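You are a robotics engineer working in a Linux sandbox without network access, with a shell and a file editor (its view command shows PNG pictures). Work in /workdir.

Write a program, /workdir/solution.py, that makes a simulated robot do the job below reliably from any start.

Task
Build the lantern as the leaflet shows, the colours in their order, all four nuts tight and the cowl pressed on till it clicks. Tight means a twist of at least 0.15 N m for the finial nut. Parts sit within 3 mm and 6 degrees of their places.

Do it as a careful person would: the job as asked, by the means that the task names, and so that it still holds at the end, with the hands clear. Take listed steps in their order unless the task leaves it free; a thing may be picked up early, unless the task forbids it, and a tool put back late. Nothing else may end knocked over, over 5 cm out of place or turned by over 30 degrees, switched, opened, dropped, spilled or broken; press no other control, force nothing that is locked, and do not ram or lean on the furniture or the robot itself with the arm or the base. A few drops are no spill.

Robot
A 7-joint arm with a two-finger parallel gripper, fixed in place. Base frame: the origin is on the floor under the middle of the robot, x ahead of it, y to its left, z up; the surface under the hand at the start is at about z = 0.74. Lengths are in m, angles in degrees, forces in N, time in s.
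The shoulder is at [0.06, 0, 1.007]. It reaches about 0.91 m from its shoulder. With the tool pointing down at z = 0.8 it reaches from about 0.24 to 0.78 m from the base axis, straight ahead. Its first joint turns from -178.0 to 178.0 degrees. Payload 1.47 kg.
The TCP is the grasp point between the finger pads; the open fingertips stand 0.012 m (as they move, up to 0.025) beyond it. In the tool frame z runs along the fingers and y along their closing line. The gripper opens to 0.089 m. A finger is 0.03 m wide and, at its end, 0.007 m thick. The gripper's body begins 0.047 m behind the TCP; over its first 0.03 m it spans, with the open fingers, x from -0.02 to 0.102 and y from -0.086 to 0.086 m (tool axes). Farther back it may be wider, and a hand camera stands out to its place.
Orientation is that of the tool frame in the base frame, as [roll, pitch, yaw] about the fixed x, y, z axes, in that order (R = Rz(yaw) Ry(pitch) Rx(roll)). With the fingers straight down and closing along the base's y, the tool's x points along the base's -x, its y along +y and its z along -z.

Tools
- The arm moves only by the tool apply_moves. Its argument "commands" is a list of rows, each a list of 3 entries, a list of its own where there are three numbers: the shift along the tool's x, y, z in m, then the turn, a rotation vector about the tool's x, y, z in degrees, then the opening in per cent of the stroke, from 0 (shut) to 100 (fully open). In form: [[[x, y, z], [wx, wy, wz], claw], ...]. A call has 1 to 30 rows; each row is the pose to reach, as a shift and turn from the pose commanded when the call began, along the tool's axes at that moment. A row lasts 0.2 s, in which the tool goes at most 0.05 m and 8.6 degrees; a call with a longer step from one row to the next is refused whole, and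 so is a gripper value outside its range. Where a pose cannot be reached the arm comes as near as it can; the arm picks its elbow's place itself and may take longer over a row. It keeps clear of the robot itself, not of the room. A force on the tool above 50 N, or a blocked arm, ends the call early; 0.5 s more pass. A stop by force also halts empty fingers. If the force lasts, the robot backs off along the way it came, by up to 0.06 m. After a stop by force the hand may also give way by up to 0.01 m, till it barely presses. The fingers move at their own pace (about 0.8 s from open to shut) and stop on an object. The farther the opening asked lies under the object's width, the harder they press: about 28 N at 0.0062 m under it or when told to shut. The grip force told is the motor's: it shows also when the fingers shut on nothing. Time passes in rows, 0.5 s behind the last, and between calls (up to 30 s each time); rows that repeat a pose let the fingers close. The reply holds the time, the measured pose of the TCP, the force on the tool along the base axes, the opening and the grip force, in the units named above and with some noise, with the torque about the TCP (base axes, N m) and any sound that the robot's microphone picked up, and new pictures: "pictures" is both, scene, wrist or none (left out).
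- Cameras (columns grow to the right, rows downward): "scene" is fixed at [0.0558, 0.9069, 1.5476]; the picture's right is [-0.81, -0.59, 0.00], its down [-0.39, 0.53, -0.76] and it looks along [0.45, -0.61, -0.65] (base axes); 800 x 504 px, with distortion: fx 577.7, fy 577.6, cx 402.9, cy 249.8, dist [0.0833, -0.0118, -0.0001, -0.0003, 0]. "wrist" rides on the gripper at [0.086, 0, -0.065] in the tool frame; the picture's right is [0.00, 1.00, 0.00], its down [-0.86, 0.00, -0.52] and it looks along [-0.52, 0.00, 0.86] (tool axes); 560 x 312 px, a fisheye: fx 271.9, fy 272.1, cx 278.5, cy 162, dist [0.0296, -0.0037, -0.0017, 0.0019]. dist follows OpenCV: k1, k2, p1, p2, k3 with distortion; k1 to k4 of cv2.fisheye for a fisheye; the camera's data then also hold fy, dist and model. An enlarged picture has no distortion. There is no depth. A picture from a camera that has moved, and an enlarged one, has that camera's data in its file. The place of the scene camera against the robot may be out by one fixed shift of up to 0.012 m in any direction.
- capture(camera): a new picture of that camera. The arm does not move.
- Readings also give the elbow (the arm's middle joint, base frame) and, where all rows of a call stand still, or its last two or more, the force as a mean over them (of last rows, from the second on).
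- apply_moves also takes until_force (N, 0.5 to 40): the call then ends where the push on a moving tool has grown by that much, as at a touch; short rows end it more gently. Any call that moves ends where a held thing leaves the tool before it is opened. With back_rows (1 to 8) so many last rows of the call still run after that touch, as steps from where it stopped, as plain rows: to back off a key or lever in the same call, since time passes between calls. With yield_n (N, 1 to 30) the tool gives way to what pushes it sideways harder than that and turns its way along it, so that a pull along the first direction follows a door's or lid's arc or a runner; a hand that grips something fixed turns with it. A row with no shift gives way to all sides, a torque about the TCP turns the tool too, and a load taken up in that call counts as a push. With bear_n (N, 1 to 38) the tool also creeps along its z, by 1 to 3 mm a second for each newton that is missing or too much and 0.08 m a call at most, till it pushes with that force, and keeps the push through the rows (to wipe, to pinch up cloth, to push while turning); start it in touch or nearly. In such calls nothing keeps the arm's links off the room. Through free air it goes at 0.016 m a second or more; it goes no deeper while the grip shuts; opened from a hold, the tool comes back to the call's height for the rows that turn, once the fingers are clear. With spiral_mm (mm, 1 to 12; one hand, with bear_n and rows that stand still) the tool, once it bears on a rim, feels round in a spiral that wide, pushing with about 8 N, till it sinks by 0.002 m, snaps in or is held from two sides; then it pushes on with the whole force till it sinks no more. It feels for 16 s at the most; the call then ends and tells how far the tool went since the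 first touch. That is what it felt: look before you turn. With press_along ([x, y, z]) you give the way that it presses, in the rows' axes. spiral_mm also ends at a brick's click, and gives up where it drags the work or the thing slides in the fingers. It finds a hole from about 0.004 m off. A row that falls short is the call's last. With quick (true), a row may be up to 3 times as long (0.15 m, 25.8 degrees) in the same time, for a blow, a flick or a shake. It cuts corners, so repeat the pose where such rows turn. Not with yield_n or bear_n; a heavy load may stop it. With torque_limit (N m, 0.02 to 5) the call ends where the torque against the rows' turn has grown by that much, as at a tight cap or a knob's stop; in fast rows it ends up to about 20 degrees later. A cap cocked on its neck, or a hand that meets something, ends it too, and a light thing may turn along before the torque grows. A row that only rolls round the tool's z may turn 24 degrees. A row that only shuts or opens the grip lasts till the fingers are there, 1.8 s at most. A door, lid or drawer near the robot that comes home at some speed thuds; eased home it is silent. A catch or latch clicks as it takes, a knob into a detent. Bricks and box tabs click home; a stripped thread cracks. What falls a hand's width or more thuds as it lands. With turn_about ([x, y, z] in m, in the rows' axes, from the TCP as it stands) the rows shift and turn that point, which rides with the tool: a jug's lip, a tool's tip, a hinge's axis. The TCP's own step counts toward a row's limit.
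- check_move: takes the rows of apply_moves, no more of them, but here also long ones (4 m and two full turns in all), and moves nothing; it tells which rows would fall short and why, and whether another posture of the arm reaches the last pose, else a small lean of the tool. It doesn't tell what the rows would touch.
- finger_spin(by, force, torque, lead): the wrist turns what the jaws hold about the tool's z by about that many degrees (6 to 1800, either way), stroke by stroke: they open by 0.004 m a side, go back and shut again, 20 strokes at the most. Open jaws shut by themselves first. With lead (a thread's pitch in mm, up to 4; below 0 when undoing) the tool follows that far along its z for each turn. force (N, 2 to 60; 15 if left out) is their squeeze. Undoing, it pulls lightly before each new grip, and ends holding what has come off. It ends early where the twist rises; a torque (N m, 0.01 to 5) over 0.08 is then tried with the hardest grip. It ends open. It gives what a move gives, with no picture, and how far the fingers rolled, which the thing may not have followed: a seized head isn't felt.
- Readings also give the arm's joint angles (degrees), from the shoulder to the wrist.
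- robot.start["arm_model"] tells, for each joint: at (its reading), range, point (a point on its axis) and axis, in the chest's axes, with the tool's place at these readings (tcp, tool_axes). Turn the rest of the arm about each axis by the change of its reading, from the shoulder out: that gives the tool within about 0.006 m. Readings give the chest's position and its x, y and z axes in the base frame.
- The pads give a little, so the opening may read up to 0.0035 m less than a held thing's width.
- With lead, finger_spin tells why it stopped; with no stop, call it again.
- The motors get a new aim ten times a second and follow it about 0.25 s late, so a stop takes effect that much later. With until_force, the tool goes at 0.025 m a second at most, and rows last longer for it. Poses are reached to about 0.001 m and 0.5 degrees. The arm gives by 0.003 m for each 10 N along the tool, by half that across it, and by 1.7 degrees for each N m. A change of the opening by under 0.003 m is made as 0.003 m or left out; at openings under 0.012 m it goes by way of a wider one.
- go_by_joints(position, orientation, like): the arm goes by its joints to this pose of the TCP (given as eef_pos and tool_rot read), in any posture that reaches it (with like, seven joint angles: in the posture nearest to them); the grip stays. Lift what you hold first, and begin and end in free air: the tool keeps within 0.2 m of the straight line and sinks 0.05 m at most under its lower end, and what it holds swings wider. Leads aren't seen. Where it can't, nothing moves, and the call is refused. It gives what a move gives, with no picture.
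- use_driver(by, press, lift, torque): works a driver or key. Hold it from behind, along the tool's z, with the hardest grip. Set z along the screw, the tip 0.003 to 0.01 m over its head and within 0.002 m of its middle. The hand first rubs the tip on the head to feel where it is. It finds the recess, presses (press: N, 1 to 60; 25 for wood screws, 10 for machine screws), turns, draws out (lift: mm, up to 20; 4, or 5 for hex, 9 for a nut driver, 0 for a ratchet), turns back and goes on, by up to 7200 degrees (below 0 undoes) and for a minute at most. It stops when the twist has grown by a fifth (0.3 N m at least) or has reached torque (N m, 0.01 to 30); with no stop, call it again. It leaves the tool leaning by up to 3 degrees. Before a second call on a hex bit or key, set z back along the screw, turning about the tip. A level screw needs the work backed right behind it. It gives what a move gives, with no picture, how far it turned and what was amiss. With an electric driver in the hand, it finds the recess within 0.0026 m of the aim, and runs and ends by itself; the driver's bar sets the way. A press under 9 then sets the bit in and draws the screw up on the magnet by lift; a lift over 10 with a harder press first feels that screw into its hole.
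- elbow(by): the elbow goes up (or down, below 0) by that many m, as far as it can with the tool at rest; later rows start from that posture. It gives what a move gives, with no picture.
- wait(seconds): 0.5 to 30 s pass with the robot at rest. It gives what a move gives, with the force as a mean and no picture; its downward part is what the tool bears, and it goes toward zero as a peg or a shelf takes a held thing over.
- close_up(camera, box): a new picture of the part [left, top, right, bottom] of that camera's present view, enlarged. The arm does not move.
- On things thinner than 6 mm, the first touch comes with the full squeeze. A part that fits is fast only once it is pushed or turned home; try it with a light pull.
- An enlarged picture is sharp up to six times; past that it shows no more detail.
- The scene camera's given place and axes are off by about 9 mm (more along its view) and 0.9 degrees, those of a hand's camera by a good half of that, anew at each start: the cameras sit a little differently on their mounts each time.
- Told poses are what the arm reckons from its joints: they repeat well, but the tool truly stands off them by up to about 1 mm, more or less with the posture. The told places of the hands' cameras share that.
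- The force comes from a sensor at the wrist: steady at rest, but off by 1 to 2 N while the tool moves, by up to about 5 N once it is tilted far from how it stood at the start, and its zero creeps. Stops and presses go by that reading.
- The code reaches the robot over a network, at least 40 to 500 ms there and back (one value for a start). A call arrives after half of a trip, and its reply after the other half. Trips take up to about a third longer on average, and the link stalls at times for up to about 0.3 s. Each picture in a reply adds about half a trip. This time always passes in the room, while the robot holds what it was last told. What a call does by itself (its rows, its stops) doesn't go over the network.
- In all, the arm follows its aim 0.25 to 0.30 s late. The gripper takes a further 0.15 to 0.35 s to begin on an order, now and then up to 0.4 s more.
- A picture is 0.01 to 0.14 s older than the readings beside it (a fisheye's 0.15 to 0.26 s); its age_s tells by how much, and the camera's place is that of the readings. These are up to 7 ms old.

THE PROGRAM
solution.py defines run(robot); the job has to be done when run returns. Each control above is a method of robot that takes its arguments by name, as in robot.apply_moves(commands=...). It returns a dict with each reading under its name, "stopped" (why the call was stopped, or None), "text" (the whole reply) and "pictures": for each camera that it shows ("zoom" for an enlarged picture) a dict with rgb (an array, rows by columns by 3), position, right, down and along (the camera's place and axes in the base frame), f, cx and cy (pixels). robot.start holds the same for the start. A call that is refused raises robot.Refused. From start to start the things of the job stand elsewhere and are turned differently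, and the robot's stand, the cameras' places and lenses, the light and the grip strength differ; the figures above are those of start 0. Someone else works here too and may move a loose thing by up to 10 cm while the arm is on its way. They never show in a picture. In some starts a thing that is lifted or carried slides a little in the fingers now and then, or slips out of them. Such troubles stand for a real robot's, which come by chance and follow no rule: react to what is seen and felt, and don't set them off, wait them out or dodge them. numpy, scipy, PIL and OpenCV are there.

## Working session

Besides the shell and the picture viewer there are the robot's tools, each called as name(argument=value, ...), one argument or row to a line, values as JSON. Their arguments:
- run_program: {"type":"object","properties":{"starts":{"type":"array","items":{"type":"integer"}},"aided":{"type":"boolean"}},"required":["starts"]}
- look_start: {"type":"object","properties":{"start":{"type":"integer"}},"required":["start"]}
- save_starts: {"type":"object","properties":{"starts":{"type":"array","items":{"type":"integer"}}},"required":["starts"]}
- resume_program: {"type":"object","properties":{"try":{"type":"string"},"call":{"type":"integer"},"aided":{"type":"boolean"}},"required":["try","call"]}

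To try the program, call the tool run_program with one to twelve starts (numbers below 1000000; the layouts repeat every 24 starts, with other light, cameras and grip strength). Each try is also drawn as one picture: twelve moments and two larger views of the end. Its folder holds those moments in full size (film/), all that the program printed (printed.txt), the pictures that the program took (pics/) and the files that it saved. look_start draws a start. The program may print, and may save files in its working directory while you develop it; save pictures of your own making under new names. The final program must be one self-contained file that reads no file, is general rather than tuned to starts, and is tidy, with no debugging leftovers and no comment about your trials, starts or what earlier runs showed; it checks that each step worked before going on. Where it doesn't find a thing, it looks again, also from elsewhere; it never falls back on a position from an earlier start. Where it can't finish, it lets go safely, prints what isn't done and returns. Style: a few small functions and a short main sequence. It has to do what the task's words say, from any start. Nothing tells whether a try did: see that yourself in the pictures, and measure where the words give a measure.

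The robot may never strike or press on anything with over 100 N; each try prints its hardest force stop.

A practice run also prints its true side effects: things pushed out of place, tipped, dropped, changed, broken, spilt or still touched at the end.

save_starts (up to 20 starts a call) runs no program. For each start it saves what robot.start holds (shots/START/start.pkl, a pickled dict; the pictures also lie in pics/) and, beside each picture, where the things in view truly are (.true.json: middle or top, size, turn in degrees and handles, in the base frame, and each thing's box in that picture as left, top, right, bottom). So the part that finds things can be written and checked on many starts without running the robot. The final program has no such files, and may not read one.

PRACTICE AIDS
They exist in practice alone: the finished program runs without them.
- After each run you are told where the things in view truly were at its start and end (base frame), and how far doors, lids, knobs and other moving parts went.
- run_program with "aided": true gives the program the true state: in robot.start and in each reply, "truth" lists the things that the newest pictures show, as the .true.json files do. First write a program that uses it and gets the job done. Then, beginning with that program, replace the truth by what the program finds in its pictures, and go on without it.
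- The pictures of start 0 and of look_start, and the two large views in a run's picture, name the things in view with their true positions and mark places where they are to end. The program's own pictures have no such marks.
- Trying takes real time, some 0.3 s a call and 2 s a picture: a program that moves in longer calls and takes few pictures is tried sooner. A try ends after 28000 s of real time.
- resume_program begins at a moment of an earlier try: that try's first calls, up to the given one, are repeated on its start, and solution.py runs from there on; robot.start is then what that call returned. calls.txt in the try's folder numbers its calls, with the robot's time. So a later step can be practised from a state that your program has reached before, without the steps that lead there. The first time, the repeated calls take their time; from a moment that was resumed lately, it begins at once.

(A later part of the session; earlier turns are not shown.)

run_program(
  starts=[25,27,30,37,15,40,17,19,20,45,22,23],
  aided=true,
)

```text
start 25: the program ran to its end; ended at 650 s after 255 calls; force stops 0; side effects: lantern nut2 is still touched; picture: runs/027_start25/film.png
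truly, at the start (base frame, m): candle socket middle [0.683, 0.108, 0.75], turned -48.0 degrees; votive candle middle [0.549, -0.141, 0.767], turned 152.0 degrees; corner post middle [0.59, 0.142, 0.818], turned -91.0 degrees; blue pane middle [0.449, 0.522, 0.802], turned -87.0 degrees; corner post middle [0.588, 0.082, 0.818], turned -91.0 degrees; yellow pane middle [0.349, 0.517, 0.802], turned -87.0 degrees; corner post middle [0.587, 0.022, 0.818], turned -91.0 degrees; red pane middle [0.499, 0.524, 0.802], turned -87.0 degrees; corner post middle [0.585, -0.037, 0.818], turned -91.0 degrees; green pane middle [0.399, 0.519, 0.802], turned -87.0 degrees; lantern roof middle [0.499, 0.71, 0.766], turned 23.0 degrees; finial nut middle [0.618, 0.429, 0.749], turned 148.0 degrees; finial nut middle [0.65, 0.343, 0.749], turned -148.0 degrees; finial nut middle [0.633, 0.277, 0.749], turned 5.0 degrees; finial nut middle [0.737, -0.083, 0.749], turned -60.0 degrees; chimney cowl middle [0.379, 0.22, 0.753], turned -79.0 degrees
truly, at the end (base frame, m): corner post middle [0.452, 0.252, 0.807], turned -91.0 degrees; corner post middle [0.452, 0.348, 0.807], turned 180.0 degrees; yellow pane middle [0.501, 0.252, 0.809], turned -180.0 degrees; corner post middle [0.548, 0.348, 0.807], turned -180.0 degrees; red pane middle [0.548, 0.299, 0.809], turned -90.0 degrees; corner post middle [0.549, 0.252, 0.807], turned -90.0 degrees; lantern roof middle [0.501, 0.3, 0.885], turned 0.0 degrees; finial nut middle [0.618, 0.429, 0.749], turned 148.0 degrees; finial nut middle [0.65, 0.343, 0.749], turned -148.0 degrees; finial nut middle [0.6, -0.065, 0.946], turned -116.0 degrees; finial nut middle [0.737, -0.083, 0.749], turned -60.0 degrees; chimney cowl middle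 [0.379, 0.22, 0.753], turned -79.0 degrees; post block middle [0.587, 0.052, 0.77], turned -92.0 degrees; lantern base middle [0.5, 0.3, 0.807], turned -90.0 degrees

start 27: the program ran to its end; ended at 1549 s after 397 calls; force stops 0; side effects: none; picture: runs/027_start27/film.png
truly, at the start (base frame, m): candle socket middle [0.677, 0.093, 0.75], turned -19.0 degrees; votive candle middle [0.444, -0.318, 0.767], turned 32.0 degrees; corner post middle [0.627, -0.01, 0.818], turned -96.0 degrees; blue pane middle [0.437, 0.35, 0.802], turned -73.0 degrees; corner post middle [0.621, -0.07, 0.818], turned -96.0 degrees; yellow pane middle [0.342, 0.321, 0.802], turned -73.0 degrees; corner post middle [0.616, -0.129, 0.818], turned -96.0 degrees; red pane middle [0.485, 0.365, 0.802], turned -73.0 degrees; corner post middle [0.61, -0.189, 0.818], turned -96.0 degrees; green pane middle [0.389, 0.335, 0.802], turned -73.0 degrees; lantern roof middle [0.589, 0.582, 0.766], turned 153.0 degrees; finial nut middle [0.328, 0.062, 0.749], turned -107.0 degrees; finial nut middle [0.47, -0.008, 0.749], turned 160.0 degrees; finial nut middle [0.487, -0.2, 0.749], turned 70.0 degrees; finial nut middle [0.385, -0.057, 0.749], turned 159.0 degrees; chimney cowl middle [0.431, -0.157, 0.753], turned -93.0 degrees
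truly, at the end (base frame, m): blue pane middle [0.451, 0.15, 0.809], turned -90.0 degrees; corner post middle [0.548, 0.197, 0.807], turned 0.0 degrees; corner post middle [0.452, 0.198, 0.807], turned 0.0 degrees; corner post middle [0.452, 0.102, 0.807], turned -90.0 degrees; green pane middle [0.5, 0.197, 0.809], turned 180.0 degrees; lantern roof middle [0.501, 0.149, 0.885], turned 90.0 degrees; finial nut middle [0.548, 0.198, 0.875], turned -97.0 degrees; finial nut middle [0.452, 0.198, 0.875], turned 154.0 degrees; finial nut middle [0.452, 0.102, 0.875], turned 94.0 degrees; finial nut middle [0.548, 0.102, 0.875], turned -163.0 degrees; chimney cowl middle [0.501, 0.149, 0.915], turned -49.0 degrees; lantern base middle [0.5, 0.15, 0.807], turned -90.0 degrees; slotted block middle [0.413, 0.343, 0.756], turned -73.0 degrees; post block middle [0.618, -0.099, 0.77], turned -96.0 degrees; leaflet middle [0.827, 0.313, 0.873], turned -87.0 degrees

start 30: the program ran to its end; ended at 1446 s after 342 calls; force stops 0; side effects: none; picture: runs/027_start30/film.png
truly, at the start (base frame, m): candle socket middle [0.425, -0.143, 0.75], turned 89.0 degrees; votive candle middle [0.338, 0.088, 0.767], turned 63.0 degrees; corner post middle [0.588, -0.039, 0.818], turned -98.0 degrees; blue pane middle [0.49, 0.289, 0.802], turned -101.0 degrees; corner post middle [0.579, -0.099, 0.818], turned -98.0 degrees; yellow pane middle [0.392, 0.309, 0.802], turned -101.0 degrees; corner post middle [0.571, -0.158, 0.818], turned -98.0 degrees; red pane middle [0.539, 0.279, 0.802], turned -101.0 degrees; corner post middle [0.562, -0.217, 0.818], turned -98.0 degrees; green pane middle [0.441, 0.299, 0.802], turned -101.0 degrees; lantern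 roof middle [0.488, 0.477, 0.766], turned -69.0 degrees; finial nut middle [0.382, 0.186, 0.749], turned 70.0 degrees; finial nut middle [0.389, 0.018, 0.749], turned -5.0 degrees; finial nut middle [0.727, 0.115, 0.749], turned 124.0 degrees; finial nut middle [0.362, -0.201, 0.749], turned -17.0 degrees; chimney cowl middle [0.375, -0.041, 0.753], turned 36.0 degrees
truly, at the end (base frame, m): corner post middle [0.548, 0.052, 0.807], turned -90.0 degrees; blue pane middle [0.452, 0.1, 0.809], turned -90.0 degrees; yellow pane middle [0.5, 0.052, 0.809], turned -180.0 degrees; corner post middle [0.452, 0.148, 0.807], turned 0.0 degrees; corner post middle [0.452, 0.052, 0.807], turned -90.0 degrees; lantern roof middle [0.5, 0.1, 0.885], turned -90.0 degrees; finial nut middle [0.548, 0.052, 0.875], turned 35.0 degrees; finial nut middle [0.452, 0.148, 0.875], turned 7.0 degrees; finial nut middle [0.452, 0.052, 0.875], turned 102.0 degrees; finial nut middle [0.548, 0.148, 0.875], turned 8.0 degrees; chimney cowl middle [0.5, 0.1, 0.915], turned 63.0 degrees; lantern base middle [0.5, 0.1, 0.807], turned -90.0 degrees; slotted block middle [0.466, 0.294, 0.756], turned -101.0 degrees; post block middle [0.575, -0.128, 0.77], turned -98.0 degrees

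start 37: the program ran to its end; ended at 1447 s after 338 calls; force stops 0; side effects: none; picture: runs/027_start37/film.png
truly, at the start (base frame, m): candle socket middle [0.365, 0.311, 0.75], turned 170.0 degrees; votive candle middle [0.286, 0.035, 0.767], turned -31.0 degrees; corner post middle [0.687, 0.083, 0.818], turned -83.0 degrees; blue pane middle [0.489, 0.432, 0.802], turned -78.0 degrees; corner post middle [0.695, 0.023, 0.818], turned -83.0 degrees; yellow pane middle [0.391, 0.412, 0.802], turned -78.0 degrees; corner post middle [0.703, -0.036, 0.818], turned -83.0 degrees; red pane middle [0.538, 0.443, 0.802], turned -78.0 degrees; corner post middle [0.71, -0.096, 0.818], turned -83.0 degrees; green pane middle [0.44, 0.422, 0.802], turned -78.0 degrees; lantern roof middle [0.595, 0.611, 0.766], turned 12.0 degrees; finial nut middle [0.511, 0.086, 0.749], turned 125.0 degrees; finial nut middle [0.647, 0.181, 0.749], turned 36.0 degrees; finial nut middle [0.371, 0.114, 0.749], turned -121.0 degrees; finial nut middle [0.495, -0.032, 0.749], turned -141.0 degrees; chimney cowl middle [0.367, 0.04, 0.753], turned 0.0 degrees
truly, at the end (base frame, m): corner post middle [0.548, 0.248, 0.807], turned -180.0 degrees; blue pane middle [0.452, 0.2, 0.809], turned -90.0 degrees; corner post middle [0.452, 0.248, 0.807], turned 1.0 degrees; corner post middle [0.452, 0.152, 0.807], turned -91.0 degrees; green pane middle [0.5, 0.248, 0.809], turned -180.0 degrees; lantern roof middle [0.5, 0.199, 0.885], turned 0.0 degrees; finial nut middle [0.452, 0.248, 0.875], turned 16.0 degrees; finial nut middle [0.452, 0.152, 0.875], turned 7.0 degrees; finial nut middle [0.548, 0.248, 0.875], turned -96.0 degrees; finial nut middle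 [0.548, 0.152, 0.875], turned -146.0 degrees; chimney cowl middle [0.5, 0.199, 0.915], turned 24.0 degrees; lantern base middle [0.5, 0.2, 0.807], turned -90.0 degrees; slotted block middle [0.464, 0.427, 0.756], turned -78.0 degrees; post block middle [0.698, -0.006, 0.77], turned -83.0 degrees

start 15: the program ran to its end; ended at 441 s after 175 calls; force stops 0; side effects: none; picture: runs/027_start15/film.png
truly, at the start (base frame, m): candle socket middle [0.408, 0.042, 0.75], turned 159.0 degrees; votive candle middle [0.543, -0.252, 0.767], turned -173.0 degrees; corner post middle [0.639, 0.043, 0.818], turned -93.0 degrees; blue pane middle [0.642, 0.426, 0.802], turned -81.0 degrees; corner post middle [0.635, -0.017, 0.818], turned -93.0 degrees; yellow pane middle [0.543, 0.411, 0.802], turned -81.0 degrees; corner post middle [0.632, -0.077, 0.818], turned -93.0 degrees; red pane middle [0.692, 0.434, 0.802], turned -81.0 degrees; corner post middle [0.629, -0.137, 0.818], turned -93.0 degrees; green pane middle [0.593, 0.418, 0.802], turned -81.0 degrees; lantern roof middle [0.569, 0.598, 0.766], turned 161.0 degrees; finial nut middle [0.795, -0.108, 0.749], turned -104.0 degrees; finial nut middle [0.685, 0.192, 0.749], turned -167.0 degrees; finial nut middle [0.515, -0.021, 0.749], turned -160.0 degrees; finial nut middle [0.649, -0.206, 0.749], turned 133.0 degrees; chimney cowl middle [0.46, -0.086, 0.753], turned -134.0 degrees
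truly, at the end (base frame, m): candle socket middle [0.55, 0.2, 0.764], turned 159.0 degrees; votive candle middle [0.549, 0.199, 0.785], turned -128.0 degrees; corner post middle [0.502, 0.248, 0.807], turned -91.0 degrees; blue pane middle [0.642, 0.426, 0.802], turned -81.0 degrees; corner post middle [0.598, 0.248, 0.807], turned -180.0 degrees; yellow pane middle [0.543, 0.411, 0.802], turned -81.0 degrees; corner post middle [0.598, 0.152, 0.807], turned 0.0 degrees; red pane middle [0.692, 0.434, 0.802], turned -81.0 degrees; corner post middle [0.502, 0.152, 0.807], turned -90.0 degrees; green pane middle [0.55, 0.247, 0.809], turned 180.0 degrees; lantern roof middle [0.569, 0.598, 0.766], turned 161.0 degrees; finial nut middle [0.795, -0.108, 0.749], turned -104.0 degrees; finial nut middle [0.685, 0.192, 0.749], turned -167.0 degrees; finial nut middle [0.515, -0.021, 0.749], turned -160.0 degrees; finial nut middle [0.649, -0.206, 0.749], turned 133.0 degrees; chimney cowl middle [0.46, -0.086, 0.753], turned -134.0 degrees

start 40: the program ran to its end; ended at 1433 s after 308 calls; force stops 0; side effects: none; picture: runs/027_start40/film.png
truly, at the start (base frame, m): candle socket middle [0.716, 0.047, 0.75], turned -44.0 degrees; votive candle middle [0.412, -0.367, 0.767], turned -93.0 degrees; corner post middle [0.665, -0.089, 0.818], turned -89.0 degrees; blue pane middle [0.641, 0.327, 0.802], turned -100.0 degrees; corner post middle [0.666, -0.149, 0.818], turned -89.0 degrees; yellow pane middle [0.542, 0.345, 0.802], turned -100.0 degrees; corner post middle [0.668, -0.209, 0.818], turned -89.0 degrees; red pane middle [0.69, 0.318, 0.802], turned -100.0 degrees; corner post middle [0.669, -0.269, 0.818], turned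 -89.0 degrees; green pane middle [0.591, 0.336, 0.802], turned -100.0 degrees; lantern roof middle [0.52, 0.513, 0.766], turned -8.0 degrees; finial nut middle [0.548, -0.1, 0.749], turned 133.0 degrees; finial nut middle [0.591, -0.05, 0.749], turned 111.0 degrees; finial nut middle [0.416, 0.175, 0.749], turned -61.0 degrees; finial nut middle [0.755, -0.333, 0.749], turned -34.0 degrees; chimney cowl middle [0.544, -0.183, 0.753], turned -165.0 degrees
truly, at the end (base frame, m): corner post middle [0.598, 0.148, 0.807], turned 0.0 degrees; blue pane middle [0.503, 0.1, 0.809], turned -90.0 degrees; corner post middle [0.503, 0.148, 0.807], turned 0.0 degrees; corner post middle [0.502, 0.052, 0.807], turned -90.0 degrees; green pane middle [0.551, 0.148, 0.809], turned -180.0 degrees; lantern roof middle [0.551, 0.101, 0.885], turned -90.0 degrees; finial nut middle [0.598, 0.052, 0.875], turned 126.0 degrees; finial nut middle [0.502, 0.148, 0.875], turned 151.0 degrees; finial nut middle [0.598, 0.148, 0.875], turned -80.0 degrees; finial nut middle [0.502, 0.052, 0.875], turned -11.0 degrees; chimney cowl middle [0.551, 0.101, 0.915], turned -135.0 degrees; lantern base middle [0.55, 0.1, 0.807], turned -90.0 degrees; slotted block middle [0.616, 0.332, 0.756], turned -100.0 degrees; post block middle [0.667, -0.179, 0.77], turned -89.0 degrees

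start 17: the program ran to its end; ended at 986 s after 306 calls; force stops 0; side effects: none; picture: runs/027_start17/film.png
truly, at the start (base frame, m): candle socket middle [0.406, -0.06, 0.75], turned -9.0 degrees; votive candle middle [0.417, 0.206, 0.767], turned 42.0 degrees; corner post middle [0.692, 0.117, 0.818], turned -113.0 degrees; blue pane middle [0.471, 0.451, 0.802], turned -81.0 degrees; corner post middle [0.669, 0.061, 0.818], turned -113.0 degrees; yellow pane middle [0.372, 0.436, 0.802], turned -81.0 degrees; corner post middle [0.645, 0.006, 0.818], turned -113.0 degrees; red pane middle [0.521, 0.459, 0.802], turned -81.0 degrees; corner post middle [0.622, -0.049, 0.818], turned -113.0 degrees; green pane middle [0.422, 0.444, 0.802], turned -81.0 degrees; lantern roof middle [0.542, 0.681, 0.766], turned 104.0 degrees; finial nut middle [0.676, 0.239, 0.749], turned 104.0 degrees; finial nut middle [0.369, 0.279, 0.749], turned 115.0 degrees; finial nut middle [0.451, -0.195, 0.749], turned -11.0 degrees; finial nut middle [0.733, -0.187, 0.749], turned -163.0 degrees; chimney cowl middle [0.532, -0.134, 0.753], turned -64.0 degrees
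truly, at the end (base frame, m): corner post middle [0.503, 0.202, 0.807], turned -90.0 degrees; blue pane middle [0.503, 0.251, 0.809], turned -90.0 degrees; corner post middle [0.502, 0.298, 0.807], turned -179.0 degrees; corner post middle [0.598, 0.298, 0.807], turned -180.0 degrees; green pane middle [0.55, 0.299, 0.809], turned -180.0 degrees; lantern roof middle [0.55, 0.251, 0.885], turned 90.0 degrees; finial nut middle [0.676, 0.239, 0.749], turned 104.0 degrees; finial nut middle [0.598, 0.298, 0.875], turned 81.0 degrees; finial nut middle [0.598, 0.202, 0.875], turned -3.0 degrees; finial nut middle [0.733, -0.187, 0.749], turned -163.0 degrees; chimney cowl middle [0.532, -0.134, 0.753], turned -64.0 degrees; lantern base middle [0.55, 0.25, 0.807], turned -90.0 degrees; post block middle [0.657, 0.034, 0.77], turned -113.0 degrees; slotted block middle [0.446, 0.448, 0.756], turned -81.0 degrees

start 19: the program ran to its end; ended at 1392 s after 308 calls; force stops 0; side effects: none; picture: runs/027_start19/film.png
truly, at the start (base frame, m): candle socket middle [0.364, 0.28, 0.75], turned -35.0 degrees; votive candle middle [0.413, 0.04, 0.767], turned -161.0 degrees; corner post middle [0.614, 0.113, 0.818], turned -102.0 degrees; blue pane middle [0.508, 0.439, 0.802], turned -76.0 degrees; corner post middle [0.602, 0.054, 0.818], turned -102.0 degrees; yellow pane middle [0.411, 0.414, 0.802], turned -76.0 degrees; corner post middle [0.59, -0.004, 0.818], turned -102.0 degrees; red pane middle [0.557, 0.451, 0.802], turned -76.0 degrees; corner post middle [0.578, -0.063, 0.818], turned -102.0 degrees; green pane middle [0.46, 0.427, 0.802], turned -76.0 degrees; lantern roof middle [0.495, 0.627, 0.766], turned -100.0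 degrees; finial nut middle [0.312, -0.033, 0.749], turned 127.0 degrees; finial nut middle [0.623, 0.191, 0.749], turned -100.0 degrees; finial nut middle [0.532, -0.178, 0.749], turned 47.0 degrees; finial nut middle [0.692, -0.201, 0.749], turned 1.0 degrees; chimney cowl middle [0.444, -0.138, 0.753], turned 165.0 degrees
truly, at the end (base frame, m): corner post middle [0.452, 0.202, 0.807], turned -91.0 degrees; blue pane middle [0.452, 0.25, 0.809], turned -90.0 degrees; corner post middle [0.452, 0.298, 0.807], turned -180.0 degrees; corner post middle [0.548, 0.298, 0.807], turned -180.0 degrees; green pane middle [0.5, 0.298, 0.809], turned 180.0 degrees; lantern roof middle [0.5, 0.25, 0.885], turned -90.0 degrees; finial nut middle [0.548, 0.298, 0.875], turned 135.0 degrees; finial nut middle [0.452, 0.298, 0.875], turned 134.0 degrees; finial nut middle [0.548, 0.202, 0.875], turned 41.0 degrees; finial nut middle [0.452, 0.202, 0.875], turned 23.0 degrees; chimney cowl middle [0.5, 0.25, 0.915], turned -151.0 degrees; lantern base middle [0.5, 0.25, 0.807], turned -90.0 degrees; slotted block middle [0.484, 0.433, 0.756], turned -76.0 degrees; post block middle [0.596, 0.025, 0.77], turned -102.0 degrees

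start 20: the program ran to its end; ended at 335 s after 167 calls; force stops 0; side effects: none; picture: runs/027_start20/film.png
truly, at the start (base frame, m): candle socket middle [0.827, -0.072, 0.75], turned 79.0 degrees; votive candle middle [0.468, 0.04, 0.767], turned -96.0 degrees; corner post middle [0.611, -0.057, 0.818], turned -82.0 degrees; blue pane middle [0.634, 0.313, 0.802], turned -85.0 degrees; corner post middle [0.619, -0.117, 0.818], turned -82.0 degrees; yellow pane middle [0.534, 0.305, 0.802], turned -85.0 degrees; corner post middle [0.627, -0.176, 0.818], turned -82.0 degrees; red pane middle [0.684, 0.317, 0.802], turned -85.0 degrees; corner post middle [0.635, -0.236, 0.818], turned -82.0 degrees; green pane middle [0.584, 0.309, 0.802], turned -85.0 degrees; lantern roof middle [0.637, 0.525, 0.766], turned -54.0 degrees; finial nut middle [0.743, 0.135, 0.749], turned -17.0 degrees; finial nut middle [0.466, -0.075, 0.749], turned -39.0 degrees; finial nut middle [0.525, -0.101, 0.749], turned 5.0 degrees; finial nut middle [0.507, -0.354, 0.749], turned 82.0 degrees; chimney cowl middle [0.441, -0.339, 0.753], turned -9.0 degrees
truly, at the end (base frame, m): candle socket middle [0.601, 0.101, 0.764], turned 77.0 degrees; votive candle middle [0.601, 0.101, 0.785], turned -66.0 degrees; corner post middle [0.648, 0.148, 0.807], turned 0.0 degrees; blue pane middle [0.634, 0.313, 0.802], turned -85.0 degrees; corner post middle [0.531, -0.13, 0.75], turned -145.0 degrees; yellow pane middle [0.534, 0.305, 0.802], turned -85.0 degrees; corner post middle [0.648, 0.052, 0.807], turned 0.0 degrees; red pane middle [0.684, 0.317, 0.802], turned -85.0 degrees; corner post middle [0.635, -0.236, 0.818], turned -82.0 degrees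; green pane middle [0.584, 0.309, 0.802], turned -85.0 degrees; lantern roof middle [0.637, 0.525, 0.766], turned -54.0 degrees; finial nut middle [0.743, 0.135, 0.749], turned -17.0 degrees; finial nut middle [0.466, -0.075, 0.749], turned -39.0 degrees; finial nut middle [0.523, -0.098, 0.749], turned 4.0 degrees; finial nut middle [0.507, -0.354, 0.749], turned 82.0 degrees; chimney cowl middle [0.441, -0.339, 0.753], turned -9.0 degrees

start 45: the program ran to its end; ended at 17 s after 11 calls; force stops 0; side effects: none; picture: runs/027_start45/film.png
truly, at the start (base frame, m): candle socket middle [0.203, 0.702, 0.75], turned -82.0 degrees; votive candle middle [0.462, 0.433, 0.767], turned -70.0 degrees; corner post middle [0.427, 0.55, 0.818], turned 6.0 degrees; blue pane middle [0.014, 0.595, 0.802], turned -9.0 degrees; corner post middle [0.487, 0.555, 0.818], turned 6.0 degrees; yellow pane middle [-0.001, 0.496, 0.802], turned -9.0 degrees; corner post middle [0.547, 0.561, 0.818], turned 6.0 degrees; red pane middle [0.022, 0.644, 0.802], turned -9.0 degrees; corner post middle [0.606, 0.567, 0.818], turned 6.0 degrees; green pane middle [0.006, 0.546, 0.802], turned -9.0 degrees; lantern roof middle [-0.215, 0.51, 0.766], turned 58.0 degrees; finial nut middle [0.481, 0.692, 0.749], turned -66.0 degrees; finial nut middle [0.391, 0.383, 0.749], turned -99.0 degrees; finial nut middle [0.317, 0.421, 0.749], turned 98.0 degrees; finial nut middle [0.534, 0.345, 0.749], turned -31.0 degrees; chimney cowl middle [0.239, 0.361, 0.753], turned -29.0 degrees
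truly, at the end (base frame, m): candle socket middle [0.203, 0.702, 0.75], turned -82.0 degrees; votive candle middle [0.462, 0.433, 0.767], turned -70.0 degrees; corner post middle [0.427, 0.55, 0.818], turned 6.0 degrees; blue pane middle [0.014, 0.595, 0.802], turned -9.0 degrees; corner post middle [0.487, 0.555, 0.818], turned 6.0 degrees; yellow pane middle [-0.001, 0.496, 0.802], turned -9.0 degrees; corner post middle [0.547, 0.561, 0.818], turned 6.0 degrees; red pane middle [0.022, 0.644, 0.802], turned -9.0 degrees; corner post middle [0.606, 0.567, 0.818], turned 6.0 degrees; green pane middle [0.006, 0.546, 0.802], turned -9.0 degrees; lantern roof middle [-0.215, 0.51, 0.766], turned 58.0 degrees; finial nut middle [0.481, 0.692, 0.749], turned -66.0 degrees; finial nut middle [0.391, 0.383, 0.749], turned -99.0 degrees; finial nut middle [0.317, 0.421, 0.749], turned 98.0 degrees; finial nut middle [0.534, 0.345, 0.749], turned -31.0 degrees; chimney cowl middle [0.239, 0.361, 0.753], turned -29.0 degrees

start 22: the program ran to its end; ended at 1418 s after 317 calls; force stops 0; side effects: none; picture: runs/027_start22/film.png
truly, at the start (base frame, m): candle socket middle [0.437, 0.022, 0.75], turned -81.0 degrees; votive candle middle [0.461, 0.141, 0.767], turned -157.0 degrees; corner post middle [0.763, 0.032, 0.818], turned -86.0 degrees; blue pane middle [0.65, 0.313, 0.802], turned -103.0 degrees; corner post middle [0.767, -0.028, 0.818], turned -86.0 degrees; yellow pane middle [0.553, 0.336, 0.802], turned -103.0 degrees; corner post middle [0.772, -0.088, 0.818], turned -86.0 degrees; red pane middle [0.699, 0.302, 0.802], turned -103.0 degrees; corner post middle [0.776, -0.148, 0.818], turned -86.0 degrees; green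 pane middle [0.602, 0.325, 0.802], turned -103.0 degrees; lantern roof middle [0.693, 0.539, 0.766], turned 100.0 degrees; finial nut middle [0.478, -0.132, 0.749], turned -99.0 degrees; finial nut middle [0.553, 0.021, 0.749], turned -173.0 degrees; finial nut middle [0.641, -0.199, 0.749], turned 178.0 degrees; finial nut middle [0.551, -0.272, 0.749], turned -53.0 degrees; chimney cowl middle [0.662, -0.125, 0.753], turned -66.0 degrees
truly, at the end (base frame, m): blue pane middle [0.553, 0.15, 0.809], turned -90.0 degrees; corner post middle [0.648, 0.102, 0.807], turned -91.0 degrees; yellow pane middle [0.6, 0.103, 0.809], turned -180.0 degrees; corner post middle [0.552, 0.198, 0.807], turned -88.0 degrees; corner post middle [0.552, 0.102, 0.807], turned -91.0 degrees; lantern roof middle [0.601, 0.151, 0.885], turned 90.0 degrees; finial nut middle [0.648, 0.198, 0.875], turned -89.0 degrees; finial nut middle [0.648, 0.102, 0.875], turned 153.0 degrees; finial nut middle [0.552, 0.102, 0.875], turned 171.0 degrees; finial nut middle [0.552, 0.198, 0.875], turned -43.0 degrees; chimney cowl middle [0.601, 0.151, 0.915], turned -33.0 degrees; lantern base middle [0.6, 0.15, 0.807], turned -90.0 degrees; slotted block middle [0.626, 0.319, 0.756], turned -103.0 degrees; post block middle [0.769, -0.058, 0.77], turned -86.0 degrees; leaflet middle [0.921, 0.32, 0.873], turned -91.0 degrees

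start 23: the program ran to its end; ended at 1455 s after 316 calls; force stops 0; side effects: none; picture: runs/027_start23/film.png
truly, at the start (base frame, m): candle socket middle [0.376, 0.048, 0.75], turned 151.0 degrees; votive candle middle [0.389, -0.059, 0.767], turned -72.0 degrees; corner post middle [0.686, 0.062, 0.818], turned -92.0 degrees; blue pane middle [0.645, 0.316, 0.802], turned -85.0 degrees; corner post middle [0.684, 0.002, 0.818], turned -92.0 degrees; yellow pane middle [0.546, 0.306, 0.802], turned -85.0 degrees; corner post middle [0.681, -0.058, 0.818], turned -92.0 degrees; red pane middle [0.695, 0.32, 0.802], turned -85.0 degrees; corner post middle [0.679, -0.118, 0.818], turned -92.0 degrees; green pane middle [0.595, 0.311, 0.802], turned -85.0 degrees; lantern roof middle [0.453, 0.518, 0.766], turned -28.0 degrees; finial nut middle [0.425, 0.131, 0.749], turned 53.0 degrees; finial nut middle [0.363, 0.141, 0.749], turned 93.0 degrees; finial nut middle [0.6, -0.287, 0.749], turned 91.0 degrees; finial nut middle [0.559, 0.02, 0.749], turned 75.0 degrees; chimney cowl middle [0.536, -0.108, 0.753], turned 164.0 degrees
truly, at the end (base frame, m): corner post middle [0.502, 0.198, 0.807], turned -90.0 degrees; blue pane middle [0.502, 0.15, 0.809], turned -90.0 degrees; yellow pane middle [0.549, 0.102, 0.809], turned -180.0 degrees; corner post middle [0.598, 0.102, 0.807], turned 0.0 degrees; corner post middle [0.502, 0.102, 0.807], turned -90.0 degrees; lantern roof middle [0.55, 0.151, 0.885], turned -90.0 degrees; finial nut middle [0.598, 0.102, 0.875], turned 34.0 degrees; finial nut middle [0.598, 0.198, 0.875], turned 59.0 degrees; finial nut middle [0.502, 0.102, 0.875], turned 114.0 degrees; finial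 nut middle [0.502, 0.198, 0.875], turned 25.0 degrees; chimney cowl middle [0.55, 0.151, 0.915], turned -165.0 degrees; lantern base middle [0.55, 0.15, 0.807], turned -90.0 degrees; slotted block middle [0.62, 0.313, 0.756], turned -85.0 degrees; post block middle [0.682, -0.028, 0.77], turned -92.0 degrees; leaflet middle [0.868, 0.334, 0.873], turned -96.0 degrees
```

```bash
cd /workdir; sed -i "s/ or l.split()\[1\]!='6': out/ : out/" dev/sum.py; python dev/sum.py 027 | sed 's/360 900 720 //g; s/the arm was stopped: stopped in //; s/finial nut/nut/g; s/corner post/post/g' | cut -c1-230
```

```text
===== 027_start15
red pane: SETBACK the arm fell short 0.0187 None t 341 [644. 400. 911.] None
red pane:  TRUTH [('red pane', [0.692, 0.434, 0.802], 0)]
red pane: SETBACK the arm fell short 0.018 None t 389 [644. 401. 911.] None
red pane:  TRUTH [('red pane', [0.692, 0.434, 0.802], 0)]
red pane: SETBACK the arm fell short 0.018 None t 436 [644. 399. 911.] None
red pane: GAVE UP
spins  | press 
===== 027_start17
candle: near #19 [52] [417.7 206.7 739.9] sup 0.01 t 90 err [62.7 54.7 -0.1] tilt 0
candle: SETBACK the candle has been moved 0.0508 None t 90 [417. 206. 832.] None
candle:  TRUTH [('votive candle', [0.355, 0.152, 0.767], 0)]
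blue pane: down 6 [-1.7 -0.7 96.6 -0.1 0.4 -0.2
nut: SETBACK the fingers met something at the nut 0.0388 None t 900 [677. 239. 801.] None
nut:  TRUTH [('nut', [0.676, 0.239, 0.749], 0), ('nut', [0.598, 0.298, 0.875], 0), ('nut', [0.598, 0.202, 0.875], 0), ('nut', [0.733, -0.187, 0.749], 0)]
nut: SETBACK the fingers met something at the nut 0.0388 None t 942 [677. 239. 800.] None
nut:  TRUTH [('nut', [0.676, 0.239, 0.749], 0), ('nut', [0.598, 0.298, 0.875], 0), ('nut', [0.598, 0.202, 0.875], 0), ('nut', [0.733, -0.187, 0.749], 0)]
nut: SETBACK the fingers met something at the nut 0.0388 None t 982 [676. 240. 799.] None
nut: GAVE UP
spins 197! 1! 167! 1! | press n0.0 n0.4
===== 027_start19

spins 176! 1! 191! 1! 181! 1! 175! 1! | press n-0.1 n0.0 n0.3 n0.1 c-0.3*
===== 027_start20
post: SETBACK row 5: the held thing left the tool 0.0 None t 198 [ 620. -110. 1027.] [ 2. 6. 165.]
post:  TRUTH [('post', [0.648, 0.148, 0.807], 0), ('post', [0.531, -0.13, 0.75], 90), ('post', [0.627, -0.176, 0.818], 0), ('post', [0.635, -0.236, 0.818], 0)]
post: inspect #36 [124] [ 636.3 -211.2 765.1] sup 0.19 t 267 err [ 1.3 24.8 -0.4] tilt 0 dyaw -2.1
post: SETBACK the post is not where it was seen 0.0324 None t 267 [ 565. -177. 956.] None
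post:  TRUTH [('post', [0.648, 0.148, 0.807], 0), ('post', [0.531, -0.13, 0.75], 90), ('post', [0.648, 0.052, 0.807], 0), ('post', [0.635, -0.236, 0.818], 0)]
post: inspect #45 [144] [ 625.9 -218.9 765. ] sup 0.16 t 299 err [-9.1 17.1 -0.5] tilt 0 dyaw -13.5
post: SETBACK the post is not where it was seen 0.0444 None t 299 [ 559. -184. 957.] None
post:  TRUTH [('post', [0.648, 0.148, 0.807], 0), ('post', [0.531, -0.13, 0.75], 90), ('post', [0.648, 0.052, 0.807], 0), ('post', [0.635, -0.236, 0.818], 0)]
post: inspect #54 [164] [ 635.4 -224.7 765. ] sup 0.18 t 331 err [ 0.4 11.3 -0.5] tilt 0 dyaw 37.3
post: SETBACK the post is not where it was seen 0.0564 None t 331 [ 563. -188. 956.] None
post: GAVE UP
spins  | press 
===== 027_start22
red pane: down 6 [-1.7 -0.8 97.3 -0.2 0.2 -0. 
red pane: down 12 [-1.8 -0.9 97. -0.2 0.2 0.1
spins 186! 1! 193! 1! 196! 1! 186! 1! | press n-0.4 n-0.4 n-0.2 n-0.3 c-0.7*
===== 027_start23

spins 186! 1! 196! 1! 182! 1! 202! 1! | press n0.0 n0.3 n0.6 n0.6 c0.7*
===== 027_start25
candle: down 6 [ 0.6 0.1 7. 0.2 -0. -0.2
candle: down 12 [ 1.3 0.3 6.8 0.2 -0. -0.2
green pane: SETBACK the arm fell short 0.0326 None t 302 [324. 498. 959.] None
green pane:  TRUTH [('green pane', [0.399, 0.519, 0.802], 0)]
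green pane: down 6 [ 1.3 0.1 6.5 -0. -0.1 -0.1
roof: SETBACK row 9: the held thing left the tool 0.0 None t 525 [495. 697. 991.] [ -3. -14. 190.]
roof:  TRUTH [('lantern roof', [0.498, 0.706, 0.766], 0)]
nut: SETBACK the arm fell short 0.0248 None t 649 [602. -64. 955.] [ 40. 118. 188.]
Traceback (most recent call last):
  File "solution.py", line 1049, in run
    fit(hand, bench, kind, bench.base @ seat)
    ~~~^^^^^^^^^^^^^^^^^^^^^^^^^^^^^^^^^^^^^^
  File "solution.py", line 1016, in fit
    seat = insert(hand, bench, seat)
  File "solution.py", line 963, in insert
    bring_over(hand, seat, kind.travel * MM)
    ~~~~~~~~~~^^^^^^^^^^^^^^^^^^^^^^^^^^^^^^
  File "solution.py", line 928, in bring_over
    travel(hand, raised(frame, entry + load.kind.slack + 0.003) @ inv(load.held))
    ~~~~~~^^^^^^^^^^^^^^^^^^^^^^^^^^^^^^^^^^^^^^^^^^^^^^^^^^^^^^^^^^^^^^^^^^^^^^^
  File "solution.py", line 852, in travel
    hand.glide(*climb(hand.aim, height), *climb(goal, height)[::-1], goal)
    ~~~~~~~~~~^^^^^^^^^^^^^^^^^^^^^^^^^^^^^^^^^^^^^^^^^^^^^^^^^^^^^^^^^^^^
  File "solution.py", line 404, in glide
    raise Setback("the arm fell short")
<run_path>.Setback: the arm fell short

During handling of the above exception, another exception occurred:

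Traceback (most recent call last):
  File "solution.py", line 1053, in run
    recover(hand, bench)
    ~~~~~~~^^^^^^^^^^^^^
  File "solution.py", line 1031, in recover
    hand.glide(*climb(hand.aim, TABLE + 0.25), step=0.012)
    ~~~~~~~~~~^^^^^^^^^^^^^^^^^^^^^^^^^^^^^^^^^^^^^^^^^^^^
  File "solution.py", line 404, in glide
    raise Setback("the arm fell short")
<run_path>.Setback: the arm fell short

spins  | press g0.7
===== 027_start27
post: SETBACK row 5: the held thing left the tool 0.0 None t 136 [627. -11. 907.] [-1. 0. 45.]
post:  TRUTH [('post', [0.628, -0.01, 0.818], 0), ('post', [0.621, -0.07, 0.818], 0), ('post', [0.616, -0.129, 0.818], 0), ('post', [0.61, -0.189, 0.818], 0)]
post: SETBACK row 5: the held thing left the tool 0.0 None t 222 [ 615. -130. 907.] [-0. 1. 45.]
post:  TRUTH [('post', [0.628, -0.01, 0.818], 0), ('post', [0.548, 0.198, 0.807], 0), ('post', [0.615, -0.129, 0.818], 0), ('post', [0.609, -0.189, 0.818], 0)]
roof: SETBACK row 4: the held thing left the tool 0.0 None t 524 [590. 581. 887.] [-1. -2. 87.]
roof:  TRUTH [('lantern roof', [0.592, 0.582, 0.766], 0)]
nut: SETBACK row 6: the held thing left the tool 0.0 None t 602 [384. -57. 903.] [ -1. 0. 136.]
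nut:  TRUTH [('nut', [0.328, 0.062, 0.749], 0), ('nut', [0.47, -0.008, 0.749], 0), ('nut', [0.487, -0.2, 0.749], 0), ('nut', [0.421, 0.006, 0.749], 0)]
spins 185! 1! 164! 2! 194! 1! 188! 1! | press n0.3 n0.1 n0.1 n0.1 c0.1*
===== 027_start30
cowl: near #51 [304] [375.1 -42. 740.4] sup 0.00 t 1382 err [-96.9 27. 0.9] tilt 0
cowl: SETBACK the cowl has been moved 0.0555 None t 1382 [375. -42. 804.] None
cowl:  TRUTH [('chimney cowl', [0.472, -0.069, 0.753], 0)]
spins 176! 1! 190! 1! 177! 1! 187! 1! | press n-0.1 n-0.1 n-0.2 n0.0 c-0.7*
===== 027_start37
post: down 6 [-0.2 -0.3 2.8 0.1 0. 0.3
post: down 12 [ 0. -0.4 2.7 0.1 0. 0.3
post: held -3.9 (0.78)
blue pane: down 6 [-0. -0.2 6.5 -0. 0. 0. 
cowl: near #50 [301] [367.4 39.5 740.3] sup 0.01 t 1382 err [38.4 44.5 0.8] tilt 0
cowl: SETBACK the cowl has been moved 0.0552 None t 1382 [367. 39. 804.] None
cowl:  TRUTH [('chimney cowl', [0.329, -0.005, 0.753], 0)]
spins 187! 1! 177! 1! 198! 1! 177! 1! | press b1.0 n0.2 n0.1 n0.4 n0.4 c0.2*
===== 027_start40

spins 186! 1! 191! 40 175! 1! 192! 1! | press n-0.1 n-0.2 n-0.1 n0.1 c-0.7*
===== 027_start45
socket: SETBACK the arm fell short 0.0889 None t 6 [-139. 333. 1098.] None
socket: SETBACK the arm fell short 0.0889 None t 10 [-139. 333. 1098.] None
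socket: SETBACK the arm fell short 0.0889 None t 14 [-139. 333. 1098.] None
socket: GAVE UP
spins  | press 
```

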